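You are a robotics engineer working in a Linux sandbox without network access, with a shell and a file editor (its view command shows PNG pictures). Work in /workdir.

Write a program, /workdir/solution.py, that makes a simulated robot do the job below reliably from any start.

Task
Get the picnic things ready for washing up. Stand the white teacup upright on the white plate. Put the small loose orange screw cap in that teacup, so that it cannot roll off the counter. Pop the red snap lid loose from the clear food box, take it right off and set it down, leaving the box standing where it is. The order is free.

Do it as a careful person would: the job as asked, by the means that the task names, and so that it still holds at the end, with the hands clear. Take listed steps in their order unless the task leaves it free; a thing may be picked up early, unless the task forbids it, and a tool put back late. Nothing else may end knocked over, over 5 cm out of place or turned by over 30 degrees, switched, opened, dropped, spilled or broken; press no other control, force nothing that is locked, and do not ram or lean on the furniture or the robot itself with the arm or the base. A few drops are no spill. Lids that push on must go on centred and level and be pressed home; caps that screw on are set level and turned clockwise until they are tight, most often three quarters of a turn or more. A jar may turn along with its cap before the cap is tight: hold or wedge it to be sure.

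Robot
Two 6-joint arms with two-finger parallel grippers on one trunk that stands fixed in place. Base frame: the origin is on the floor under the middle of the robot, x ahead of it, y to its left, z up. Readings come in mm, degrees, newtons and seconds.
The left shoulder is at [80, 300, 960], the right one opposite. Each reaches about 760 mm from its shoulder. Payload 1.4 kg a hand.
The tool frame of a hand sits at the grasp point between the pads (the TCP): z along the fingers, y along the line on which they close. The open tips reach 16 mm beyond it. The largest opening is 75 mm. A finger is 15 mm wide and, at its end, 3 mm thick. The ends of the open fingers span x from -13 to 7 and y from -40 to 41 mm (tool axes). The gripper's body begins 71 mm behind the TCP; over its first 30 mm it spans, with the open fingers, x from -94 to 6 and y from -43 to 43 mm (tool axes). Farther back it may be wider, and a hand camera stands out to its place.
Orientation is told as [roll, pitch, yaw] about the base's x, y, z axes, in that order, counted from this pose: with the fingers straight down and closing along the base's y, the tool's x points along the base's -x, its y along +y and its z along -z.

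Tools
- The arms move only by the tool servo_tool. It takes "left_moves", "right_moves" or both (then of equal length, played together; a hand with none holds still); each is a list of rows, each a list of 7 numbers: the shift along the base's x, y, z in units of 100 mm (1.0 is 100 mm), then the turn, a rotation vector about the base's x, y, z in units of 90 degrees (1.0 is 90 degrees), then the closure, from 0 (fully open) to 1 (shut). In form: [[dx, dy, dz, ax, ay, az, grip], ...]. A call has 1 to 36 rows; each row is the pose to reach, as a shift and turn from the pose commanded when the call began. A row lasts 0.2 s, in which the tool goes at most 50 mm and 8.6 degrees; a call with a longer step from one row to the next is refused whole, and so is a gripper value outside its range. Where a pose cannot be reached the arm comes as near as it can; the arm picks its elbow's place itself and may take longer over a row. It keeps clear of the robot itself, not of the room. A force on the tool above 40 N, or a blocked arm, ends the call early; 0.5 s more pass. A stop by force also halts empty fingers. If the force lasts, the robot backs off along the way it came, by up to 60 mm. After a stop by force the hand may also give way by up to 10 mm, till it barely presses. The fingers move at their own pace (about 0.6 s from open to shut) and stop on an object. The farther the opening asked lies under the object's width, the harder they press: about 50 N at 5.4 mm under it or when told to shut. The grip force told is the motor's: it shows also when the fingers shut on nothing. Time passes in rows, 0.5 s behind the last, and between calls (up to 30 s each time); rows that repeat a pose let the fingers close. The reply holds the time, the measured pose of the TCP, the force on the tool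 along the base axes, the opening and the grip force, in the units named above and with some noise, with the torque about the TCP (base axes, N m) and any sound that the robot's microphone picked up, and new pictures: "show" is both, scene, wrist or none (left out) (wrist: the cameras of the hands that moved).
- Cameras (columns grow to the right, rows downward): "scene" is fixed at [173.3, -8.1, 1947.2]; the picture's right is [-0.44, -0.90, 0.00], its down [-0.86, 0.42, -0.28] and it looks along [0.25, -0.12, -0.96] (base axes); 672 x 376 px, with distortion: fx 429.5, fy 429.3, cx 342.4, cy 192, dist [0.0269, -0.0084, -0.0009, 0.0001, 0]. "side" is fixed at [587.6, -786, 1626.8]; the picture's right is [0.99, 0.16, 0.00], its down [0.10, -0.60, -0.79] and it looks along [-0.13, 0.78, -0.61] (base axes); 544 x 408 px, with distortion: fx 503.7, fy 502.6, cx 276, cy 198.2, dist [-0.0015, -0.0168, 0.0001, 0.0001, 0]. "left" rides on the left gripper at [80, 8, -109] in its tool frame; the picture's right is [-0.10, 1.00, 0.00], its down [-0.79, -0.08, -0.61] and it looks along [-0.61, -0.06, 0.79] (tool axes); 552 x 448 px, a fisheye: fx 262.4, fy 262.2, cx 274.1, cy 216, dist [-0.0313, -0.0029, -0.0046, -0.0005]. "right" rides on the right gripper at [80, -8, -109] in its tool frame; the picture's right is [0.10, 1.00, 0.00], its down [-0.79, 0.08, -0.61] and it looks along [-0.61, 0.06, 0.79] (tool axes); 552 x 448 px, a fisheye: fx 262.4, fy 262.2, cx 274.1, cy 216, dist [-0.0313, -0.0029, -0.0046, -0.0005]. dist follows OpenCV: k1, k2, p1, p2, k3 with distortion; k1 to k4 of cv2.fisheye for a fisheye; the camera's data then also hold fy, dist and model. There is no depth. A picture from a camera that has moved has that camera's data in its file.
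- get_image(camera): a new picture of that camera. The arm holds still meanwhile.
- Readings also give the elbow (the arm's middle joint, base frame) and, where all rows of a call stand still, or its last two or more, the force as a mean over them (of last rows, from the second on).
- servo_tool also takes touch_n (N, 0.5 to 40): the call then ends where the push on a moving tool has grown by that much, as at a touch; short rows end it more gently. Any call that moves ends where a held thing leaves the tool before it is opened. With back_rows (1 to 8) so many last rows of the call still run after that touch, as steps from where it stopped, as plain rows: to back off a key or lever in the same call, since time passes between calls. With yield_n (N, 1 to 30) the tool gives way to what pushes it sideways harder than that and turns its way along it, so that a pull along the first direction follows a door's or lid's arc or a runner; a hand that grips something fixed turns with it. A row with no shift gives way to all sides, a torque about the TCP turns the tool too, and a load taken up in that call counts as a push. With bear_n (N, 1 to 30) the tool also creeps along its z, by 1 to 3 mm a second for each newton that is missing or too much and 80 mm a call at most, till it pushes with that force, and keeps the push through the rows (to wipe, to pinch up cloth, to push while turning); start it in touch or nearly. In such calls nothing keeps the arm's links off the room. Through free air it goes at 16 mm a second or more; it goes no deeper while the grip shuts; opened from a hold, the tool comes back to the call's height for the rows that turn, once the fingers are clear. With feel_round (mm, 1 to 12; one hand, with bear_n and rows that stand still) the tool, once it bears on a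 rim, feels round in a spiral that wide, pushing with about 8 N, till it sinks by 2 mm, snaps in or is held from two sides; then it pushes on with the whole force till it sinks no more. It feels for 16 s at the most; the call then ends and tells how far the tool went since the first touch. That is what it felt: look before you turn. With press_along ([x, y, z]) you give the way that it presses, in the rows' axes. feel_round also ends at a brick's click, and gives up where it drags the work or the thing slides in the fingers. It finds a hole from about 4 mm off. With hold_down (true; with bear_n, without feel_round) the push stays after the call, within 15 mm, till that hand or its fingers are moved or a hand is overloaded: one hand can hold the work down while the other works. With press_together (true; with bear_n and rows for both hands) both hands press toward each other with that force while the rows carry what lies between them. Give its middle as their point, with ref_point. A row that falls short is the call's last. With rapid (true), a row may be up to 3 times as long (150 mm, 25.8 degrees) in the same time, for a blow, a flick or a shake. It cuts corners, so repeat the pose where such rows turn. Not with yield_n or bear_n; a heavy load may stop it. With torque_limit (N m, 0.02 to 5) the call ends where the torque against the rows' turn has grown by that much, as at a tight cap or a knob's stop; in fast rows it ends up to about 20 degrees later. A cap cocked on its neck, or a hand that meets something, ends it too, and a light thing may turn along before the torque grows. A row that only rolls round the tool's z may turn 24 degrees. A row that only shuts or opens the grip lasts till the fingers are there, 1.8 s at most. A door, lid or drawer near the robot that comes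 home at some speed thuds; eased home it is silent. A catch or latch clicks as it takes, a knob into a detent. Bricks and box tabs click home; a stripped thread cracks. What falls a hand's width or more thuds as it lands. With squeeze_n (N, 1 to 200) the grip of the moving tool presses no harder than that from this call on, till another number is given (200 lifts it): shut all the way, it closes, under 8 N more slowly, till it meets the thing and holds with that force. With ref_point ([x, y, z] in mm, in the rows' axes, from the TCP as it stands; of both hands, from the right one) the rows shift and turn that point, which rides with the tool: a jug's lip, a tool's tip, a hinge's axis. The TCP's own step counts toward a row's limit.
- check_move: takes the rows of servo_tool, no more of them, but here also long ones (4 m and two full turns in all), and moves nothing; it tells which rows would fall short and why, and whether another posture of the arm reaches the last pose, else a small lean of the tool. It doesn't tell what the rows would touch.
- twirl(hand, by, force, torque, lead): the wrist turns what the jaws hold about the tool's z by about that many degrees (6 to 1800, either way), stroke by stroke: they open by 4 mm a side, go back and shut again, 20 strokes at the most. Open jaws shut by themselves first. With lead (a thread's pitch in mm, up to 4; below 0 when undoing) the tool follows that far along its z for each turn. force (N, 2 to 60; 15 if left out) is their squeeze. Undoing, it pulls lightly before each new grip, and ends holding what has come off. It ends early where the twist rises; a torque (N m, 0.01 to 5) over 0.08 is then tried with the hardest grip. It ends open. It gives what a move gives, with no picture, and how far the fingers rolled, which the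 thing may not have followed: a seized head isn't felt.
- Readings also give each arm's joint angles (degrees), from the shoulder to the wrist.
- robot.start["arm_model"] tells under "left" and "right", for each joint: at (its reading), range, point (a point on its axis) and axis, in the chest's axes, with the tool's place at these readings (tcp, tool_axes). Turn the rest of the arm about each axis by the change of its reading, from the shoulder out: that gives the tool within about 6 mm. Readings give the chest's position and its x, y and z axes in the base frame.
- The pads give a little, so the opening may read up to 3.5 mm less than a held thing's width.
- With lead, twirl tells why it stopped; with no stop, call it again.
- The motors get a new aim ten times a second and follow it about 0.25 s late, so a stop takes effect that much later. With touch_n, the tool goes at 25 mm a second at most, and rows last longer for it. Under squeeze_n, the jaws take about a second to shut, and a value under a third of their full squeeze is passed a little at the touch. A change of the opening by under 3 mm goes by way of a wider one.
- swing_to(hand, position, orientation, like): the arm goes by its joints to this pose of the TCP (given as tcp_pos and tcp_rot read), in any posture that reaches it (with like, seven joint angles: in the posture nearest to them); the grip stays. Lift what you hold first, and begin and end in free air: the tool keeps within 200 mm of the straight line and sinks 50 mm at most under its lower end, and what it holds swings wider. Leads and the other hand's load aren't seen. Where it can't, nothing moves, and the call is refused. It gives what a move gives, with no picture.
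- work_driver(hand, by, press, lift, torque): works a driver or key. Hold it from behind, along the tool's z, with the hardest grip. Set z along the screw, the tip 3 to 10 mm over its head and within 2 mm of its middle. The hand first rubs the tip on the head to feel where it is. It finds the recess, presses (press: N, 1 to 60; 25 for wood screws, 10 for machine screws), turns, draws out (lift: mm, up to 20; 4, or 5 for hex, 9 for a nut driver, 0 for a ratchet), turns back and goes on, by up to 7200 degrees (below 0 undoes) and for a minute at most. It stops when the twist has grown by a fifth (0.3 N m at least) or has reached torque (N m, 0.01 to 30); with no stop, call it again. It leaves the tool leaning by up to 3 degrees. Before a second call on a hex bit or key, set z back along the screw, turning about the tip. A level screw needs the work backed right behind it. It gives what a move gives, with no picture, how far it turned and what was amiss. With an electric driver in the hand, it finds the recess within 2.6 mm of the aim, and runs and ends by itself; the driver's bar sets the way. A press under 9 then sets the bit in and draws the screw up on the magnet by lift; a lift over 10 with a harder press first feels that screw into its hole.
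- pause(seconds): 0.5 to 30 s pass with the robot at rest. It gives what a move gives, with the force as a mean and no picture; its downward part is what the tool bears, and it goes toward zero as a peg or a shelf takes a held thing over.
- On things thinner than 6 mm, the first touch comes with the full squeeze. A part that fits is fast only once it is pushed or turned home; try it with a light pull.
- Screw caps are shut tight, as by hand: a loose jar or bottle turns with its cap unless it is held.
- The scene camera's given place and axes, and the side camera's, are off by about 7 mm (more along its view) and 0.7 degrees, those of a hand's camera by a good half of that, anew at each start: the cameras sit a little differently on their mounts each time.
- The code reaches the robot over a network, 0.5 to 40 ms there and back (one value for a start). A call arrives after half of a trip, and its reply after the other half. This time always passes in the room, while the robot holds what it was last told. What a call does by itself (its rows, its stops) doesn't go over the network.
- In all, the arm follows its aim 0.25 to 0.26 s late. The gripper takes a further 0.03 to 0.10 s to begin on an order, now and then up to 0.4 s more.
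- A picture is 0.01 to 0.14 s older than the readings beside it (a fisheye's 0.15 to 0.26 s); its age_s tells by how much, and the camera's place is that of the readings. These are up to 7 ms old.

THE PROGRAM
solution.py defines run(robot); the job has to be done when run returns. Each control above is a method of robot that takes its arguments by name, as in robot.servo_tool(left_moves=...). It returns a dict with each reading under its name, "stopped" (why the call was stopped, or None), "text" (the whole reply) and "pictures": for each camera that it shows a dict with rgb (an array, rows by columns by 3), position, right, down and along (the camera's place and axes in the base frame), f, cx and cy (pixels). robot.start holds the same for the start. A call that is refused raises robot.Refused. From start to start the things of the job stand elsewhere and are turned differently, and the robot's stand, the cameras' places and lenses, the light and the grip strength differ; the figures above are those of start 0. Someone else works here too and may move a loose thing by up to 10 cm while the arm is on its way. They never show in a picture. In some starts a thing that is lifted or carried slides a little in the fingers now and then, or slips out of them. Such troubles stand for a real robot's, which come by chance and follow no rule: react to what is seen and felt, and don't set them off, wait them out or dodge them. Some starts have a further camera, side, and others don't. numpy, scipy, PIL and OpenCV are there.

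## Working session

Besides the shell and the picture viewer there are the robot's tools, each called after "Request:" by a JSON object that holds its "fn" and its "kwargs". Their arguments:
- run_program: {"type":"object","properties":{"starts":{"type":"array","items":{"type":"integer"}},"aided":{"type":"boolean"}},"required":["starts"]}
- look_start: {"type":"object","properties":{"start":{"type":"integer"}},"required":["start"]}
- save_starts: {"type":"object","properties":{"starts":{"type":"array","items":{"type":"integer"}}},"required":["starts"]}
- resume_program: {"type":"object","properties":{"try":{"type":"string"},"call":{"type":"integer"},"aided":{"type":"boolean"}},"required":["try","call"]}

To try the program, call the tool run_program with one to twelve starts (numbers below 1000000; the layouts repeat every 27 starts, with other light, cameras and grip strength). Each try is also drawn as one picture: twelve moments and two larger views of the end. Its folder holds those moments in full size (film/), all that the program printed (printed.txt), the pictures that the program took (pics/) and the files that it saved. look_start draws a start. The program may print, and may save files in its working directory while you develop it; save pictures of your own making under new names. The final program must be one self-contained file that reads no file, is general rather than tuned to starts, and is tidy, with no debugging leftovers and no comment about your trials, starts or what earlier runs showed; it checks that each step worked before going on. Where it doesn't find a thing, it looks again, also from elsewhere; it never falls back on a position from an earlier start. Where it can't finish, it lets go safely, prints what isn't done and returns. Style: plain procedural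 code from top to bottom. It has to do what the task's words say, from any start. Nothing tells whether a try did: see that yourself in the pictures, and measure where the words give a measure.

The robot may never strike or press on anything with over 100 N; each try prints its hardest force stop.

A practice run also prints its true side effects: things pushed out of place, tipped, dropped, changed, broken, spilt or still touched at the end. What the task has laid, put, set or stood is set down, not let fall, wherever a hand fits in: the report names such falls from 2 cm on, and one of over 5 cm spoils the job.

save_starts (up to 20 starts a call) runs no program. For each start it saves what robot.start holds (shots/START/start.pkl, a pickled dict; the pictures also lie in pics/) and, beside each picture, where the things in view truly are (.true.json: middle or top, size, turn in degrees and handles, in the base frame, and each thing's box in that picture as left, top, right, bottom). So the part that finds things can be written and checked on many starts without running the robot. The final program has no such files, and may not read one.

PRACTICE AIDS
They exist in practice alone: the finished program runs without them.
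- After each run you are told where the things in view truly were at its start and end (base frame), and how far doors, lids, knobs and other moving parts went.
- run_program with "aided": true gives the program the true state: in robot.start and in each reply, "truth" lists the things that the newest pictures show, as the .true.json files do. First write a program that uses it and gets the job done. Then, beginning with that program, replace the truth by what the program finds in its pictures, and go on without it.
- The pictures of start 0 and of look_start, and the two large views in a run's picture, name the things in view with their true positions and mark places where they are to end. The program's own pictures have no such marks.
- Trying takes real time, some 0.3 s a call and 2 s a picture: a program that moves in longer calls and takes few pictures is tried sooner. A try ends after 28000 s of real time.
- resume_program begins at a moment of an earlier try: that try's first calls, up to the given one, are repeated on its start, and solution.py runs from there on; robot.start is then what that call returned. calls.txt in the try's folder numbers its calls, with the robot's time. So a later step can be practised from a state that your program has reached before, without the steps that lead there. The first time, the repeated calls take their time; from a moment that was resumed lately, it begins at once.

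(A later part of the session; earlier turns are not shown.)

```bash
cd /workdir && cat src/c_find.py src/d_move.py
```

```text
# ---------------------------------------------------------------- finding the things
# A thing's place is [x, y, z of its foot, yaw]. Its outline is fitted to the edges of its tint.

EDGE_CONTRAST = {"plate": 0.3, "cup": 0.3, "cap": 0.3, "lid": 0.4}
LEAST_SCORE = {"plate": 0.4, "cup": 0.48, "cap": 0.3}
LEAST_SHARE = {"plate": 0.55, "cup": 0.68, "cap": 0.55, "lid": 0.55}
ROUND_THINGS = {"plate": (PLATE_RADIUS, PLATE_HEIGHT, 7), "cup": (CUP_RADIUS, CUP_HEIGHT, 14),
                "cap": (CAP_RADIUS, 11, 8)}  # radius and height of the rim, and the room around it
# How firmly a fit keeps to its guess of x, y, z, yaw and two tilts, as mm of outline for each mm or degree.
STANDING = np.array([0, 0, np.inf, 0, np.inf, np.inf])
RAISED = np.array([0, 0, 0, 0, np.inf, np.inf])
ASKEW = np.array([0.1, 0.1, 0.1, 0.2, 0.1, 0.4])
HANGING = np.array([3, 3, 0.03, 0, 3, 3])
HANDLE = np.array([[54, 0, 57], [59, 0, 55], [63, 0, 51], [65, 0, 45.0]])


def ring(radius, z, count=48):
    angles = np.linspace(0, 2 * np.pi, count, endpoint=False)
    return np.c_[radius * np.cos(angles), radius * np.sin(angles), np.full(count, z)]


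def shape_of(thing):
    if thing == "plate":
        return np.vstack([ring(PLATE_RADIUS, PLATE_HEIGHT - 2), ring(PLATE_RADIUS - 1, PLATE_HEIGHT)])
    if thing == "cup":
        return np.vstack([ring(r, z) for r, z in CUP_PROFILE])
    if thing == "cap":
        return np.vstack([ring(CAP_RADIUS, 0), ring(CAP_RADIUS - 0.5, CAP_HEIGHT)])
    straight = np.array([LID_LENGTH, LID_WIDTH, 0]) / 2 - [LID_CORNER, LID_CORNER, 0]
    levels = ((0, 0), (0, LID_HEIGHT - 5), (1.5, LID_HEIGHT - 1.5), (5, LID_HEIGHT))
    corners = np.vstack([ring(LID_CORNER - inset, z) for inset, z in levels])
    return corners + np.sign(corners) * straight


def axes_at(place):
    """A place may have two tilts after its yaw."""
    return about(2, place[3]) @ about(1, place[4]) @ about(0, place[5]) if len(place) > 4 else about(2, place[3])


def at_place(points, place):
    return points @ axes_at(place).T + place[:3]


def tint(cam, thing):
    """An image in which the thing stands out by its colour."""
    red, green, blue = cv2.split(cv2.GaussianBlur(cam["rgb"].astype(np.float32), (0, 0), 0.6))
    r, g, b = np.log(red + 12), np.log(green + 12), np.log(blue + 12)
    if thing == "cap":
        strength = np.maximum(np.minimum(red - blue, 2.5 * (green - blue) + 20), 0)
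        return (np.minimum(r - b, 2.2 * (g - b) + 0.2) + np.log(strength + 15)) / 2
    if thing == "lid":
        return np.minimum(r - g, r - 2 * g + b)
    return np.minimum(r, b)


def outline(cam, points, count=72):
    """Evenly spread points on the silhouette, and its outward normals in the picture."""
    rays = points - cam["position"]
    ahead = rays.mean(0) / np.linalg.norm(rays.mean(0))
    across = np.linalg.svd(ahead[None])[2][1:]
    flat = rays @ across.T / np.maximum(rays @ ahead, 1)[:, None]
    hull = cv2.convexHull(flat.astype(np.float32), returnPoints=False)[:, 0]
    hull = np.r_[hull, hull[0]]
    way = np.r_[0, np.cumsum(np.linalg.norm(np.diff(flat[hull], axis=0), axis=1))]
    marks = np.linspace(0, way[-1], count, endpoint=False)
    edge = np.stack([np.interp(marks, way, points[hull, k]) for k in range(3)], 1)
    pixels = project(cam, edge)
    normals = (np.roll(pixels, -1, 0) - np.roll(pixels, 1, 0))[:, ::-1] * [1, -1]
    normals /= np.linalg.norm(normals, axis=1, keepdims=True) + 1e-9
    return edge, normals * np.sign((normals * (pixels - pixels.mean(0))).sum())


def unhidden(cam, pixels):
    """Which pixels are in view and not covered by the camera's own fingers."""
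    seen = in_view(cam, pixels)
    if "fingers" in cam:
        seen &= sample(cam["fingers"], pixels.reshape(1, -1, 2)).reshape(seen.shape) == 0
    return seen


def fit_outline(cam, thing, guess, reach, firmness=STANDING):
    """The place that fits best within reach of the guess, and the share of the outline seen there."""
    image, shape, place = tint(cam, thing), shape_of(thing), np.array(guess, float)
    pixels_per_mm = cam["f"] / np.linalg.norm(place[:3] - cam["position"])
    free = (np.isfinite(firmness) & ((np.arange(6) != 3) | (thing == "lid")))[:len(place)]
    firmness = np.where(free, firmness[:len(place)], 0) * pixels_per_mm
    spans = [1, 1, 0.6, 0.3, 0.15, 0.15] if free[2] else [1, 0.6, 0.3, 0.15]
    for span in np.maximum(np.array(spans) * reach * pixels_per_mm, 2.5):
        edge, normals = outline(cam, at_place(shape, place))
        pixels = project(cam, edge)
        offsets = np.arange(-span - 1.5, span + 1.6, 0.25)
        probes = pixels[:, None] + offsets[:, None] * normals[:, None]
        values, seen = sample(image, probes), unhidden(cam, probes)
        drop = (values[:, :-12] - values[:, 12:]) * (seen[:, :-12] & seen[:, 12:])
        sharp = (values[:, 3:-9] - values[:, 9:-3]) * (drop > EDGE_CONTRAST[thing])
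        offset = offsets[6:-6][(sharp * (1 - 0.4 * (offsets[6:-6] / span)**2)).argmax(1)]
        found = sharp.max(1) > 0
        if found.sum() < 12:
            return np.array(guess, float), 0.0
        local = (edge - place[:3]) @ axes_at(place)

        def misses(change):
            tried = place + change * free
            moved = project(cam, at_place(local, tried)) - pixels
            return np.r_[((moved * normals).sum(1) - offset)[found], 0.05 * change + firmness * (tried - guess)]

        fit = least_squares(misses, np.zeros(len(place)), loss="cauchy", f_scale=max(0.8, span / 3))
        place = place + fit.x * free
        agree = np.abs(fit.fun[:found.sum()]) < 1 + (1 + 0.012 * np.ptp(shape[:, 0])) * pixels_per_mm
        share = agree.sum() / max(unhidden(cam, pixels).sum(), len(pixels) / 2)
    return place, share


def handle_direction(cam, place):
    image, yaws, scores = tint(cam, "cup"), np.arange(-180, 180, 4), []
    for yaw in yaws:
        rows = np.stack([at_place(HANDLE + [0, side, 0], np.r_[place[:3], yaw]) for side in (0, -11, 11)])
        middle, one, other = sample(image, project(cam, rows))
        scores.append((middle - 0.7 * np.maximum(one, other) - 0.3 * np.minimum(one, other)).mean())
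    return yaws[np.argmax(scores)]


def guesses_for(cam, thing, foot):
    """Likely places of a thing anywhere on the front part of the counter."""
    xs, ys = np.arange(FRONT_EDGE - 120, BACK_ROW + 150, 2.5), np.arange(-750, 700, 2.5)
    allowed = ((xs > FRONT_EDGE) & (xs < BACK_ROW + 15))[:, None]
    if thing == "lid":
        view, seen = top_view(cam, tint(cam, thing), foot + LID_HEIGHT - 5, xs, ys)
        red = cv2.morphologyEx(((view > 0.45) & seen).astype(np.uint8), cv2.MORPH_CLOSE, np.ones((5, 5)))
        blobs = cv2.findContours(red, cv2.RETR_EXTERNAL, cv2.CHAIN_APPROX_NONE)[0]
        guesses = []
        for blob in sorted(blobs, key=cv2.contourArea, reverse=True)[:2]:
            corners = cv2.boxPoints(cv2.minAreaRect(blob))[:, ::-1] * 2.5 + [xs[0], ys[0]]
            long_side = max(np.diff(corners[:3], axis=0), key=np.linalg.norm)
            if np.linalg.norm(long_side) > 0.6 * LID_LENGTH:
                guesses.append(np.r_[corners.mean(0), foot, bearing(long_side)])
        return guesses
    radius, height, room = ROUND_THINGS[thing]
    view, seen = top_view(cam, tint(cam, thing), foot + height, xs, ys)
    view, steps = cv2.GaussianBlur(view, (0, 0), 0.8), []
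    for way in ring(1, 0, 24)[:, :2]:
        inner, outer = (np.round(way * r / 2.5).astype(int) for r in (radius - 6.5, radius + room))
        steps.append((np.roll(view, inner, (0, 1)) - np.roll(view, outer, (0, 1))) * np.roll(seen, outer, (0, 1)))
    # Look-alikes, the white inside of a mug and the orange print on a bag, have blue around them.
    colour = top_view(cam, cam["rgb"], foot + height, xs, ys)[0]
    not_blue = (colour[..., 2] < 1.3 * colour[..., 0] + 15).astype(np.uint8)
    allowed = allowed & seen & (cv2.distanceTransform(not_blue, cv2.DIST_L2, 3) > 39 / 2.5)
    score, guesses = np.sort(steps, 0)[4:12].mean(0) * allowed, []
    while score.max() > LEAST_SCORE[thing] and len(guesses) < 6:
        i, j = np.unravel_index(score.argmax(), score.shape)
        log("    guess", thing, xs[i], ys[j], round(float(score.max()) * 100))  # DEV
        guesses.append(np.array([xs[i], ys[j], foot, 0.0]))
        cv2.circle(score, (int(j), int(i)), int(radius / 2.5) + 4, 0, -1)
    return guesses


def colours(cam, place, radius, z):
    return sample(cam["rgb"], project(cam, at_place(ring(radius, z), place))[None])[0].astype(float)


def looks_right(cam, thing, place):
    if thing == "lid":
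        return True
    radius, height, _ = ROUND_THINGS[thing]
    r, g, b = np.median(colours(cam, place, radius * (0.5 if thing == "cap" else 0.85), height), axis=0)
    return r > 1.7 * b and r > 1.2 * g > 1.4 * b if thing == "cap" else b > 0.62 * r


def find(cam, thing, foot):
    """The thing's place in a picture, or None."""
    for guess in guesses_for(cam, thing, foot):
        place, share = fit_outline(cam, thing, guess, 6 if thing == "cap" else 12)
        log("    try", thing, place, round(100 * share), looks_right(cam, thing, place))  # DEV
        if share > LEAST_SHARE[thing] and looks_right(cam, thing, place):
            if thing == "cup":
                place[3] = handle_direction(cam, place)
            return place
    return None


def find_cup_on_plate(cam, plate):
    """White on white, the cup shows from above as a bright rim round a shaded inside."""
    spots = block(np.arange(-64, 65, 2), np.arange(-64, 65, 2), [PLATE_FLOOR]) + plate[:3]
    inside, rim = (sample(tint(cam, "cup"), project(cam, spots[:, None] + ring(radius, CUP_HEIGHT, 32)))
                   for radius in (35, 42))
    score = np.sort(rim - inside)[:, 3:16].mean(1)
    log("  cup on plate", score.max() * 100, spots[score.argmax()] - plate[:3])  # DEV
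    return np.r_[spots[score.argmax()], 0] if score.max() > 0.045 else None


def is_orange(colour):
    r, g, b = np.moveaxis(colour.astype(float), -1, 0)
    return (r > 2 * b + 15) & (r > 1.3 * g) & (g > 1.1 * b)


def cap_in_cup(cam, cup):
    """Whether enough orange shows through the cup's mouth."""
    mouth = block(np.arange(-36, 37, 1.5), np.arange(-36, 37, 1.5), [CUP_HEIGHT])
    pixels = project(cam, cup[:3] + mouth[gap(mouth, np.zeros(3)) < 36])
    orange = is_orange(sample(cam["rgb"], pixels[None])[0]) & unhidden(cam, pixels)
    log("  orange", orange.sum() * 1.5**2)  # DEV
    return bool(orange.sum() * 1.5**2 > 90)


def warmth(cam, points):
    """How much redder than blue these points look. The clear box is greyer than the counter."""
    colour = np.log(sample(cam["rgb"], project(cam, points)) + 10.0)
    return colour[..., 0] - colour[..., 2]


def box_foot_height(cam, box):
    """How high over the counter the box's near wall ends, seen from the front."""
    axis, heights = box_axis(box), np.arange(-22, 48)
    foot = box[:3] - 37 * heading(axis - 90) + np.outer(np.linspace(-45, 25, 36), heading(axis))
    profile = np.median(warmth(cam, foot + heights[:, None, None] * UP), axis=1)
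    return heights[10 + np.convolve(profile, np.repeat([-1, 1], 10), "valid").argmax()]


def open_box_showing(cam, box):
    """Whether the box stands open at its place, seen from above."""
    inside = block(np.arange(-60, 61, 3), np.arange(-30, 31, 3), [LID_SEAT])
    counter = block(np.arange(FRONT_EDGE + 20, 600, 6), np.arange(-400, 300, 6), [COUNTER])
    greyness = 1 - np.median(warmth(cam, at_place(inside, box)[None])) / np.median(warmth(cam, counter[None]))
    log("  open box", greyness * 100)  # DEV
    return greyness > 0.15


# ---------------------------------------------------------------- room around the hand

def line(*corners, spacing=6.0):
    corners = np.array(corners, float)
    return np.vstack([np.linspace(a, b, int(np.linalg.norm(b - a) / spacing) + 2)
                      for a, b in zip(corners[:-1], corners[1:])])


def block(xs, ys, zs):
    return np.stack(np.meshgrid(xs, ys, zs), -1).reshape(-1, 3).astype(float)


FINGER = np.vstack([
    line([8, 0, 12], [8, 0, -58]), line([8, 2, 12], [8, 7, -18], [8, 23, -58]),
    line([0, 0, 14], [-14, 0, 2], [-39, 0, -36], [-88, 0, -58]),
    line([0, 2, 14], [-14, 3, 2], [-25, 6, -15], [-39, 13, -36], [-88, 23, -58], [8, 23, -58])])
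BODY = np.vstack([
    block(np.linspace(-94, 6, 5), np.linspace(-52, 52, 5), [-68, -100]),
    block([62, 98], [-24, 0, 24], [-95, -128]), block([25, 45], [-15, 15], [-105]),
    block([-84, -44, -4], [-38, 0, 38], [-135, -170, -205])])


def finger_points(width, side):
    return (FINGER + [0, width / 2, 0]) * [1, side, 1]


def hand_points(pose, width, load=()):
    points = np.vstack([finger_points(width, 1), finger_points(width, -1), BODY, np.reshape(load, (-1, 3))])
    return points @ pose[1].T + pose[0]


def room_to(thing, place, points):
    """Distance of each point from a thing; the cup is hollow."""
    x, y, z = ((points - place[:3]) @ about(2, place[3])).T
    r = np.hypot(x, y)
    if thing == "cup":
        wall = line([0, CUP_FLOOR - 2], *(CUP_PROFILE[2:] - [1.5, 1]), spacing=3)
        body = np.hypot(r[:, None] - wall[:, 0], z[:, None] - wall[:, 1]).min(1) - 1.5
        return np.minimum(body, np.hypot(np.maximum(np.hypot(x - 54, z - 43) - 11, 0), y) - 5 + 99 * (r < 40))
    if thing == "plate":
        return np.maximum(r - PLATE_RADIUS, z - np.interp(r, [55, 95], [PLATE_FLOOR, PLATE_HEIGHT]))
    if thing == "cap":
        return np.maximum(r - CAP_RADIUS, z - CAP_HEIGHT)
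    beside = np.max([abs(x) - LID_LENGTH / 2, abs(y) - LID_WIDTH / 2, (abs(x) + abs(y) - 115) * 0.707], 0)
    return np.maximum(beside, z - LID_HEIGHT - (LID_SEAT if thing == "box" else 0))


def room(points, ignore=()):
    """The least distance of the points from the things and from the row of things at the back."""
    least = np.maximum(BACK_ROW + 10 - points[:, 0], points[:, 2] - COUNTER - 250).min()
    for thing, place in S["places"].items():
        if thing not in ignore:
            least = min(least, room_to(thing, place, points).min())
    return least


def headroom(points):
    """The least height of the points over the counter."""
    return np.maximum(points[:, 2] - COUNTER, FRONT_EDGE - points[:, 0]).min()


def freedom(hand, *poses):
    """How many degrees the joints stay from their limits at these poses."""
    q = np.array([joints_for(hand, pose) for pose in poses])
    return np.minimum(q - JOINT_LOW, JOINT_HIGH - q).min()


def azimuth_to(hand, place):
    return bearing(place[:3] - ARM_BASE[hand])


# ---------------------------------------------------------------- moving and looking

PARKED = {"left": np.array([42.0, 2, 91, 82, 90, 0]), "right": np.array([-42.0, 2, 91, 82, 90, 0])}


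def listen(reply):
    """The lid pops as it comes loose and snaps as it goes on."""
    for sound in re.findall("pop|snap", str(reply.get("heard"))):
        S["latched"] = sound == "snap"


def send(hand, aims, **options):
    """Command these poses, a row each. Tells whether the call ran through."""
    for first in range(0, len(aims), 20):
        place, rot = S["aim"][hand]
        part = aims[first:first + 20]
        rows = [[*((p - place) / 100), *(turn_between(rot, r) / 90), S["closure"][hand]] for p, r in part]
        reply = S["robot"].servo_tool(**{hand + "_moves": np.array(rows).tolist()}, **options)
        note(reply)
        S["aim"][hand] = part[-1]
        listen(reply)
        extra = [l for l in reply["text"].split("\n") if not l.startswith(("left_", "right_", "t:", "chest", "left joints", "right joints"))]  # DEV
        log("     ", hand[0], "t", reply["t"], true_pose(hand)[0], "open", opening(hand), "F", reply[hand + "_contact_force"], reply["stopped"] or "", " | ".join(extra)[:300])  # DEV
        if reply["stopped"] or "out of reach" in reply["text"]:
            S["aim"][hand] = S["read"][hand]
            return False
    return True


def follow(hand, path, speed=44.0, trim=False):
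    """Move through these joint readings, at speed mm a row at most, leading by the joints' friction."""
    start, aim = read_joints(hand), inverse(hand, S["aim"][hand])
    side = S["friction"][hand]
    lead = aim - start - side
    if not trim:
        most = 1.6 if hand in S["load"] else 0.25
        lead = np.clip(lead, -most, most)
    aims = [aim]
    for a, b in zip([start, *path], path):
        side = np.where(abs(b - a) > 0.06, FRICTION * np.sign(b - a), side)
        aims += list(np.linspace(a, b, 12)[1:] + lead + side)
    poses = [forward(hand, q) for q in aims]
    effort = np.cumsum([0] + [max(np.linalg.norm(b[0] - a[0]) / speed, np.linalg.norm(turn_between(a[1], b[1])) / 7.6)
                              + 1e-6 for a, b in zip(poses, poses[1:])])
    marks = effort[-1] * (1 - np.cos(np.linspace(0, np.pi, int(effort[-1] * np.pi / 2) + 2)[1:])) / 2
    rows = np.stack([np.interp(np.r_[marks, marks[-1]], effort, q) for q in np.transpose(aims)], 1)
    ran = send(hand, [forward(hand, q) for q in np.clip(rows, *JOINT_STOPS)])
    print(hand, *np.round(np.r_[start, aim, path[-1], aims[-1], read_joints(hand), side, lead], 3), int(trim), int(hand in S["load"]), speed, file=open("joints.txt", "a"))  # DEV
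    S["friction"][hand] = np.clip(aims[-1] - read_joints(hand) - lead, -FRICTION, FRICTION) * ran
    if not ran:
        raise RuntimeError(f"the {hand} arm was stopped: {S['reply']['stopped'] or 'out of reach'}")


def between(first, second, spacing=20.0):
    """Poses on the straight way from one to the other, without the first."""
    change = turn_between(first[1], second[1])
    count = int(max(np.linalg.norm(second[0] - first[0]) / spacing, np.linalg.norm(change) / 8)) + 1
    return [(first[0] + s * (second[0] - first[0]), turn(s * change) @ first[1]) for s in np.linspace(0, 1, count + 1)[1:]]


def straight(hand, *poses, speed=15.0):
    way = [p for a, b in zip([true_pose(hand), *poses], poses) for p in between(a, b)]
    follow(hand, [np.clip(joints_for(hand, p), *JOINT_STOPS) for p in way], speed)


def settle(hand, pose, tolerance=1.5, tries=3):
    """Trim what is left of the way to a pose; tells how far off the hand stays."""
    for left in range(tries, -1, -1):
        place, rot = true_pose(hand)
        miss = np.linalg.norm(pose[0] - place)
        if left == 0 or miss < tolerance and np.linalg.norm(turn_between(rot, pose[1])) < 2:
            log("    settled", miss, "after", tries - left)  # DEV
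            return miss
        follow(hand, [np.clip(joints_for(hand, pose), *JOINT_STOPS)], 15, trim=True)


def travel(hand, goal):
    """Go to these joint readings through free air, by way of a higher level where needed."""
    start, best = read_joints(hand), None
    width, load = max(opening(hand), FULL_OPENING * (1 - S["closure"][hand])), S["load"].get(hand, ())
    for lift in (0, 4, 8, 13, 20):
        rise = np.array([0, lift, 0, 0, 0, 0])
        path = [start - rise, goal - rise, goal] if lift else [goal]
        poses = [corrected(hand, q, S["errors"]) for a, b in zip([start, *path], path)
                 for q in np.linspace(a, b, int(abs(b - a).max() / 3) + 2)]
        clouds = [hand_points(pose, width, load) for pose in poses]
        free = np.array([min(room(c), headroom(c)) for c in clouds])
        need = [free[end] + 0.15 * np.array([np.linalg.norm(p[0] - poses[end][0]) for p in poses]) - 3 for end in (0, -1)]
        spare = (free - np.minimum(np.minimum(*need), 28)).min()
        if best is None or spare > best[0]:
            best = spare, path
        if spare >= 0:
            break
    log("   travel", hand, "lift", lift, "spare", best[0], "to", goal)  # DEV
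    follow(hand, best[1])
    # After falling short, the robot may count the rows from another pose than the one on record.
    if np.linalg.norm(forward(hand, np.clip(goal, *JOINT_STOPS))[0] - S["read"][hand][0]) > 14:
        log("   RESYNC", hand, read_joints(hand) - goal)  # DEV
        S["aim"][hand] = S["read"][hand]
        follow(hand, [goal])


def set_fingers(hand, width, **options):
    S["closure"][hand] = 1 - width / FULL_OPENING
    aim = S["aim"][hand]
    if not send(hand, [aim] * (7 if width == 0 else 3), **options) and not S["reply"]["stopped"]:
        S["aim"][hand] = aim[0], S["read"][hand][1]


def keep_hold(hand, thing, place):
    """From now on the thing's points ride with the hand."""
    pose = true_pose(hand)
    S["taken"][hand] = thing, place, pose
    S["load"][hand] = (at_place(shape_of(thing)[::4], place) - pose[0]) @ pose[1]
    S["places"].pop(thing, None)


def let_go(hand, width):
    set_fingers(hand, width)
    S["load"].pop(hand, None)


def park(hand):
    if abs(read_joints(hand) - PARKED[hand]).max() > 8:
        travel(hand, PARKED[hand])


def go_over(hand, pose):
    """Go to a pose in free air, with the other hand out of the way."""
    park(OTHER[hand])
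    travel(hand, joints_for(hand, pose))


def picture(camera):
    reply = S["robot"].get_image(camera=camera)
    listen(reply)
    S["truth"] = reply.get("truth") or S.get("truth")  # DEV
    return reply["pictures"][camera]


def keep(cam, name):  # DEV
    S["shots"] = S.get("shots", 0) + 1  # DEV
    pickle.dump({"cam": cam, "places": S["places"], "truth": S.get("truth"), "pose": {h: true_pose(h) for h in HANDS}, "load": S["load"]}, open(f"v{S['shots']:03d}_{name}.pkl", "wb"))  # DEV
    log("    picture", S["shots"], name)  # DEV
    return cam  # DEV
# DEV
# DEV
def look_from_above():
    cam = scene_camera(picture("scene"), S["errors"])
    keep(cam, "scene")  # DEV
    return cam


def look(hand):
    """A picture of the hand's camera, placed by the counter's grain, with the fingers masked."""
    cam = picture(hand)
    calibrate(hand, cam)
    cam = hand_camera(hand, cam, S["errors"])
    place, rot = true_pose(hand)
    cam["fingers"] = np.zeros(cam["rgb"].shape[:2], np.uint8)
    for side in (1, -1):
        pixels = project(cam, finger_points(opening(hand), side) @ rot.T + place)
        cv2.fillConvexPoly(cam["fingers"], cv2.convexHull(np.round(pixels).astype(np.int32)), 255)
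    cam["fingers"] = cv2.dilate(cam["fingers"], np.ones((5, 5)))
    keep(cam, hand)  # DEV
    return cam


def begin(robot):
    begin_calibration(robot.start)
    S.update(robot=robot, aim=dict(S["read"]), friction={hand: np.zeros(6) for hand in HANDS},
             closure=dict.fromkeys(HANDS, 0.0), load={}, taken={}, places={}, latched=True)
```

```bash
cd /workdir && cat src/e_plan.py src/z_run.py
```

```text
# ---------------------------------------------------------------- choosing the grips

CAP_GRIP = np.array([2.0, 0.0, 8.0])  # in the tool frame; held 10 mm over the cap's foot
CAP_OPEN, CUP_OPEN = 46.0, 32.0
CUP_LIFT = 40.0


def plan_cap_grip(hand, place):
    """The best way to take or set the cap at a place: cost, pose above, pose of the grip, opening."""
    plans = []
    for tilt in range(15, 50, 4):
        for skew in range(-60, 61, 12):
            grip = pose_with(CAP_GRIP, place[:3] + 10 * UP, attitude(azimuth_to(hand, place) + skew, tilt))
            above = shifted(grip, 40 * UP - 15 * grip[1][:, 2])
            free = freedom(hand, grip, above)
            for width in (CAP_OPEN, 37.0) if free > 2 else ():
                clouds = [hand_points(pose, width) for pose in between(above, grip, 28)]
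                clear = min(room(cloud, ["cap"]) for cloud in clouds)
                if clear > 1:
                    cost = tilt + abs(skew) / 4 + 2 * max(0, 8 - free) + 3 * max(0, 12 - clear) + (CAP_OPEN - width)
                    plans.append((cost, above, grip, width))
    return min(plans, key=lambda plan: plan[0], default=None)


def plan_cap_release(hand, cup, load):
    """The deepest way into the cup: how far the cap is left over its floor, pose above, pose within."""
    plans, middle = [], load.mean(0)
    for tilt in range(10, 61, 5):
        rot = attitude(azimuth_to(hand, cup), tilt)
        ahead = heading(azimuth_to(hand, cup))
        way_out = UP - np.tan(np.radians(max(tilt - 18, 0))) * ahead
        for height in range(2, 40, 2):
            spot = cup[:3] + (CUP_FLOOR + CAP_HEIGHT / 2 + height) * UP
            poses = [pose_with(middle, spot + beyond * ahead, rot) for beyond in range(-6, 22, 3)]
            rooms = [room_to("cup", cup, hand_points(pose, 2 * CAP_RADIUS + 3, load)).min() for pose in poses]
            if max(rooms) > 3.5:
                within = poses[np.argmax(rooms)]
                above = shifted(within, (CUP_HEIGHT - CUP_FLOOR - height + 18) * way_out)
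                if freedom(hand, within, above) > 2 and room(hand_points(within, 35), ["cup", "cap"]) > 5:
                    plans.append((max(height, 8) - max(rooms) + tilt / 10, height, above, within))
                    if height >= 8:
                        break
    return min(plans, key=lambda plan: plan[0])[1:] if plans else None


def cup_grip(cup, azimuth, tilt, side):
    """A pinch of the cup's wall, on its left or right as seen along the fingers, as deep as the tilt allows."""
    ahead, depth = heading(azimuth), np.interp(tilt, [35, 62], [18, 10])
    wall = CUP_RADIUS - 1.5 - depth / 8
    beyond = 0.28 * (tilt - 27) + (depth - 10) * np.tan(np.radians(tilt)) / 2
    spot = cup[:3] + (CUP_HEIGHT - depth) * UP + side * wall * heading(azimuth + 90) + beyond * ahead
    return pose_with(np.array([0, 0, 3.0]), spot, turn(-side * CUP_TAPER * ahead) @ attitude(azimuth, tilt))


def cup_grip_cost(hand, cup, azimuth, tilt, side, lift):
    pose = cup_grip(cup, azimuth, tilt, side)
    free = freedom(hand, pose, shifted(pose, lift * UP))
    if free < 2:
        return np.inf
    cloud = hand_points(pose, CUP_OPEN)
    clear = min(room(cloud, ["cup", "cap"]), headroom(cloud))
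    skew = abs(azimuth - azimuth_to(hand, cup))
    return skew / 6 + 2 * max(0, 8 - free) + 2 * max(0, 12 - clear) if clear > 3 else np.inf


def plan_cup_setting(hand, goal, tilt, side):
    """Cost, azimuth and place for setting the cup down; it swings a little outward in the pinch."""
    plans = []
    for short in (8, 16):
        place = goal - short * np.r_[heading(azimuth_to(hand, goal)), 0]
        for azimuth in azimuth_to(hand, goal) + np.arange(-24, 25, 8):
            plans.append((short - 8 + cup_grip_cost(hand, place, azimuth, tilt, side, 40), azimuth, place))
    return min(plans, key=lambda plan: plan[0])


def plan_cup_move(cup, goal):
    """Cost, hand, azimuth, tilt and side of the best grip for taking the cup to the goal."""
    plans = [(np.inf,)]
    for hand in HANDS:
        for tilt in range(20, 66, 3):
            for side in (1, -1) if tilt < min(plans)[0] else ():
                cost = tilt + plan_cup_setting(hand, goal, tilt, side)[0]
                for azimuth in azimuth_to(hand, cup) + np.arange(-40, 41, 10) if cost < np.inf else ():
                    if abs(wrap(azimuth + 90 * side - cup[3])) > 65:
                        plans.append((cost + cup_grip_cost(hand, cup, azimuth, tilt, side, 55), hand, azimuth, tilt, side))
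    return min(plans)


def free_spots(radius, ignore):
    """Places at the front of the counter where it is bare for this far around."""
    xs, ys = np.arange(FRONT_EDGE, BACK_ROW, 5.0), np.arange(-600, 500, 5.0)
    cam = S["overview"]
    view, seen = top_view(cam, cv2.GaussianBlur(cam["rgb"].astype(np.float32), (0, 0), 2), COUNTER, xs, ys)
    warmth = np.log((view[..., 0] + 5) / (view[..., 2] + 5))
    bare = seen & (warmth > 0.4 * np.median(warmth[seen]))
    cells = block(xs, ys, [COUNTER]).reshape(len(ys), len(xs), 3).swapaxes(0, 1)
    for thing, place in S["places"].items():
        if thing in ignore:
            bare |= gap(cells, place) < 2 * CUP_RADIUS
    for thing, place in S["places"].items():
        if thing not in ignore:
            bare &= room_to(thing, place, cells.reshape(-1, 3)).reshape(bare.shape) > (20 if thing == "cup" else 0)
    bare[[0, -1]] = False
    wide = 5 * cv2.distanceTransform(bare.astype(np.uint8), cv2.DIST_L2, 5) > radius
    return [np.r_[cell, 0] for cell in cells[::2, ::2][wide[::2, ::2]]]


def meeting_spots(thing, radius):
    """Free places of the counter, the easiest for both hands first."""
    spots = sorted(free_spots(radius, [thing]), key=lambda spot: max(gap(spot, ARM_BASE[hand]) for hand in HANDS))
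    if not spots:
        raise RuntimeError(f"no free place to pass the {thing} from hand to hand")
    return spots


FINGERTIP = np.array([7.0, 0.0, 13.0])  # in the tool frame, between the two tips
LID_PINCH = np.array([3.0, 0.0, 13.5])
BOX_SKEW, BOX_TILT = 22.5, 43.0
LID_OPEN, RIM_RISE = 50.0, 10.5
PINCH_DEPTH, PINCH_TILT, SETTING_TILT, LID_LIFT = 44.2, 82.0, 68.0, 26.0


def box_axis(box):
    """The bearing of the box's long side, toward the left."""
    return 90 + wrap(2 * box[3] - 180) / 2


def box_grip(box, skew, tilt=BOX_TILT):
    """A slanting grip round the box's right end, the fingers' edges under the lid's rim."""
    axis = box_axis(box)
    spot = box[:3] - 51.5 * heading(axis) - 7.2 * heading(axis - 90) + 26 * UP
    return pose_with(FINGERTIP, spot, attitude(axis - skew, tilt, 180))


def box_approach(box):
    """The poses that lead to that grip, turned as far as the arm's reach asks for."""
    def free(skew):
        return freedom("right", box_grip(box, skew), box_grip(box, skew, BOX_TILT - 14))
    skew = min(BOX_SKEW + np.arange(-8, 13), key=lambda skew: abs(skew - BOX_SKEW) + 4 * max(0, 5 - free(skew)))
    if free(skew) < -2:
        raise RuntimeError("the box is out of reach")
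    ahead, way = heading(box_axis(box) - skew), []
    for back, height, more in ((58, 60, 24), (42, 6, 10), (25, 0, 4), (8, 0, 0), (0, 0, 0)):
        poses = [shifted(box_grip(box, skew + s), height * UP - back * ahead) for s in np.linspace(0, more, 9)]
        way.append(max(poses, key=lambda pose: min(freedom("right", pose), 6)))
    log("  way", skew, free(skew))  # DEV
    return way


def lid_pinch(lid, depth, tilt=PINCH_TILT):
    """A pinch in the middle of the lid's near side, the tips this far from the lid's middle.

    The hand is held high: the lower finger lifts the rim to the upper one, which so cannot press it home.
    """
    ahead, across = box_axis(lid) - 90, axes_at(lid)[:, 1]
    height = LID_HEIGHT / 2 + RIM_RISE - np.sign(across[0]) * across[2] * LID_WIDTH / 2
    return pose_with(LID_PINCH, lid[:3] + height * UP - depth * heading(ahead), attitude(ahead, tilt, -90))


def lid_setting(spot):
    """The lid's far edge touches first, as the hand has to slant down to keep clear of the counter."""
    return lid_pinch(spot + [0, 0, LID_FLAPS, 0], PINCH_DEPTH, SETTING_TILT)


def plan_lid_setting(box):
    """The nearest free place for the lid in front of the box."""
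    ahead, plans = heading(box_axis(box) - 90), []
    underside = block(np.linspace(-0.5, 0.5, 13) * LID_LENGTH, np.linspace(-0.5, 0.5, 8) * LID_WIDTH, [0])
    for spot in free_spots(LID_WIDTH / 2 + 6, []):
        spot[3] = box[3]
        if (box - spot)[:3] @ ahead > LID_WIDTH + 10 and gap(spot, box) < 330:
            down = lid_setting(spot)
            free = freedom("right", down, shifted(down, -25 * ahead))
            lying = at_place(underside, spot)
            clear = min(room(lying), room(hand_points(down, LID_OPEN)), lying[:, 0].min() - FRONT_EDGE - 12)
            if free > 2 and clear > 8:
                plans.append((gap(spot, box) + 6 * max(0, 20 - clear) + 5 * max(0, 8 - free), spot))
    if not plans:
        raise RuntimeError("no free place for the lid")
    return min(plans, key=lambda plan: plan[0])[1]


# ---------------------------------------------------------------- the whole job

def survey():
    """With the arms out of the way, see from above where things are and what is done."""
    for hand in HANDS:
        park(hand)
    cam = S["overview"] = look_from_above()
    places, done, seen = S["places"], S["done"], set()
    if not S["latched"]:
        lid = find_in(cam, "box")
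        lid_back_on = lid is not None and gap(lid, places["box"]) < 20
        S["box_open"] = not lid_back_on and (S["box_open"] or open_box_showing(cam, places["box"]))
    for thing in ("plate", "cup", "cap", "lid" if S["box_open"] else "box"):
        place = find_in(cam, thing)
        log("  survey", thing, place)  # DEV
        if place is not None:
            places[thing] = place
            seen.add(thing)
    done["cup"] = {"cup", "plate"} <= seen and cup_stands_on_plate()
    if "cup" in seen and cap_in_cup(cam, places["cup"]):
        done["cap"] = True
        places.pop("cap", None)
    elif "cap" in seen:
        done["cap"] = False
    if "lid" in seen:
        done["lid"] = lid_lies_clear()
    elif not S["box_open"]:
        places.pop("lid", None)
    S.pop("focus", None)  # DEV
    tell_truth("survey")  # DEV
    log("STATE", done)  # DEV


def back_off(hand):
    """Leave the things by the way that has the most room."""
    pose = true_pose(hand)
    cloud = hand_points(pose, opening(hand))
    if room(cloud) < 25 or headroom(cloud) < CUP_HEIGHT + 10:
        back = -heading(bearing(pose[1][:, 2]))
        ways = [[shifted(pose, a * back + b * UP), shifted(pose, a * back + 70 * UP)] for a, b in ((0, 30), (20, 30), (45, 2))]
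        straight(hand, *max(ways, key=lambda way: sum(
            min(room(hand_points(p, opening(hand))) - 4, 0) for p in between(pose, way[0], 5) + between(*way, 5))))


def put_back(hand):
    """Set what the hand holds down where it was taken."""
    if hand in S["load"] and opening(hand) > LEAST_HOLD["cup"]:
        thing, place, pose = S["taken"][hand]
        if gap(pose[0], true_pose(hand)[0]) > 15:
            if thing == "cup":
                carry(hand, shifted(pose, CUP_LIFT * UP))
            else:
                travel(hand, joints_for(hand, shifted(pose, LID_LIFT * UP)))
        straight(hand, shifted(pose, -2 * UP), speed=7)
        if thing == "lid":
            S["box_open"] = False
        else:
            S["places"][thing] = place


def loosen(hand):
    if S["closure"][hand] == 1 or S["reply"][hand + "_finger_force"] > 2:
        let_go(hand, min(FULL_OPENING, opening(hand) + 20))


def attempt(step, *arguments):
    """Tells whether a step ran through."""
    try:
        step(*arguments)
    except (RuntimeError, S["robot"].Refused) as trouble:
        print(f"Trouble: {trouble}.")
        log("TROUBLE", trouble)  # DEV
        return False
    return True


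JOBS = {"cap": (put_cap_in_cup, "the cap is not in the teacup"),
        "cup": (put_cup_on_plate, "the teacup does not stand on the plate"),
        "lid": (take_lid_off, "the lid is not off the box and set down")}
MOST_TRIES = 5


def run(robot):
    begin(robot)
    tries = dict.fromkeys(JOBS, 0)
    S.update(tries=tries, done=dict.fromkeys(JOBS, False), box_open=False, cup_passed=False)
    attempt(survey)
    while True:
        left = [job for job in JOBS if not S["done"][job] and tries[job] < MOST_TRIES]
        if not left:
            break
        tries[left[0]] += 1
        if not attempt(JOBS[left[0]][0]):
            for hand in HANDS:
                for step in (put_back, loosen, back_off):
                    attempt(step, hand)
        attempt(survey)
    for job, (_, lack) in JOBS.items():
        if not S["done"][job]:
            print(f"Not done: {lack}.")
```

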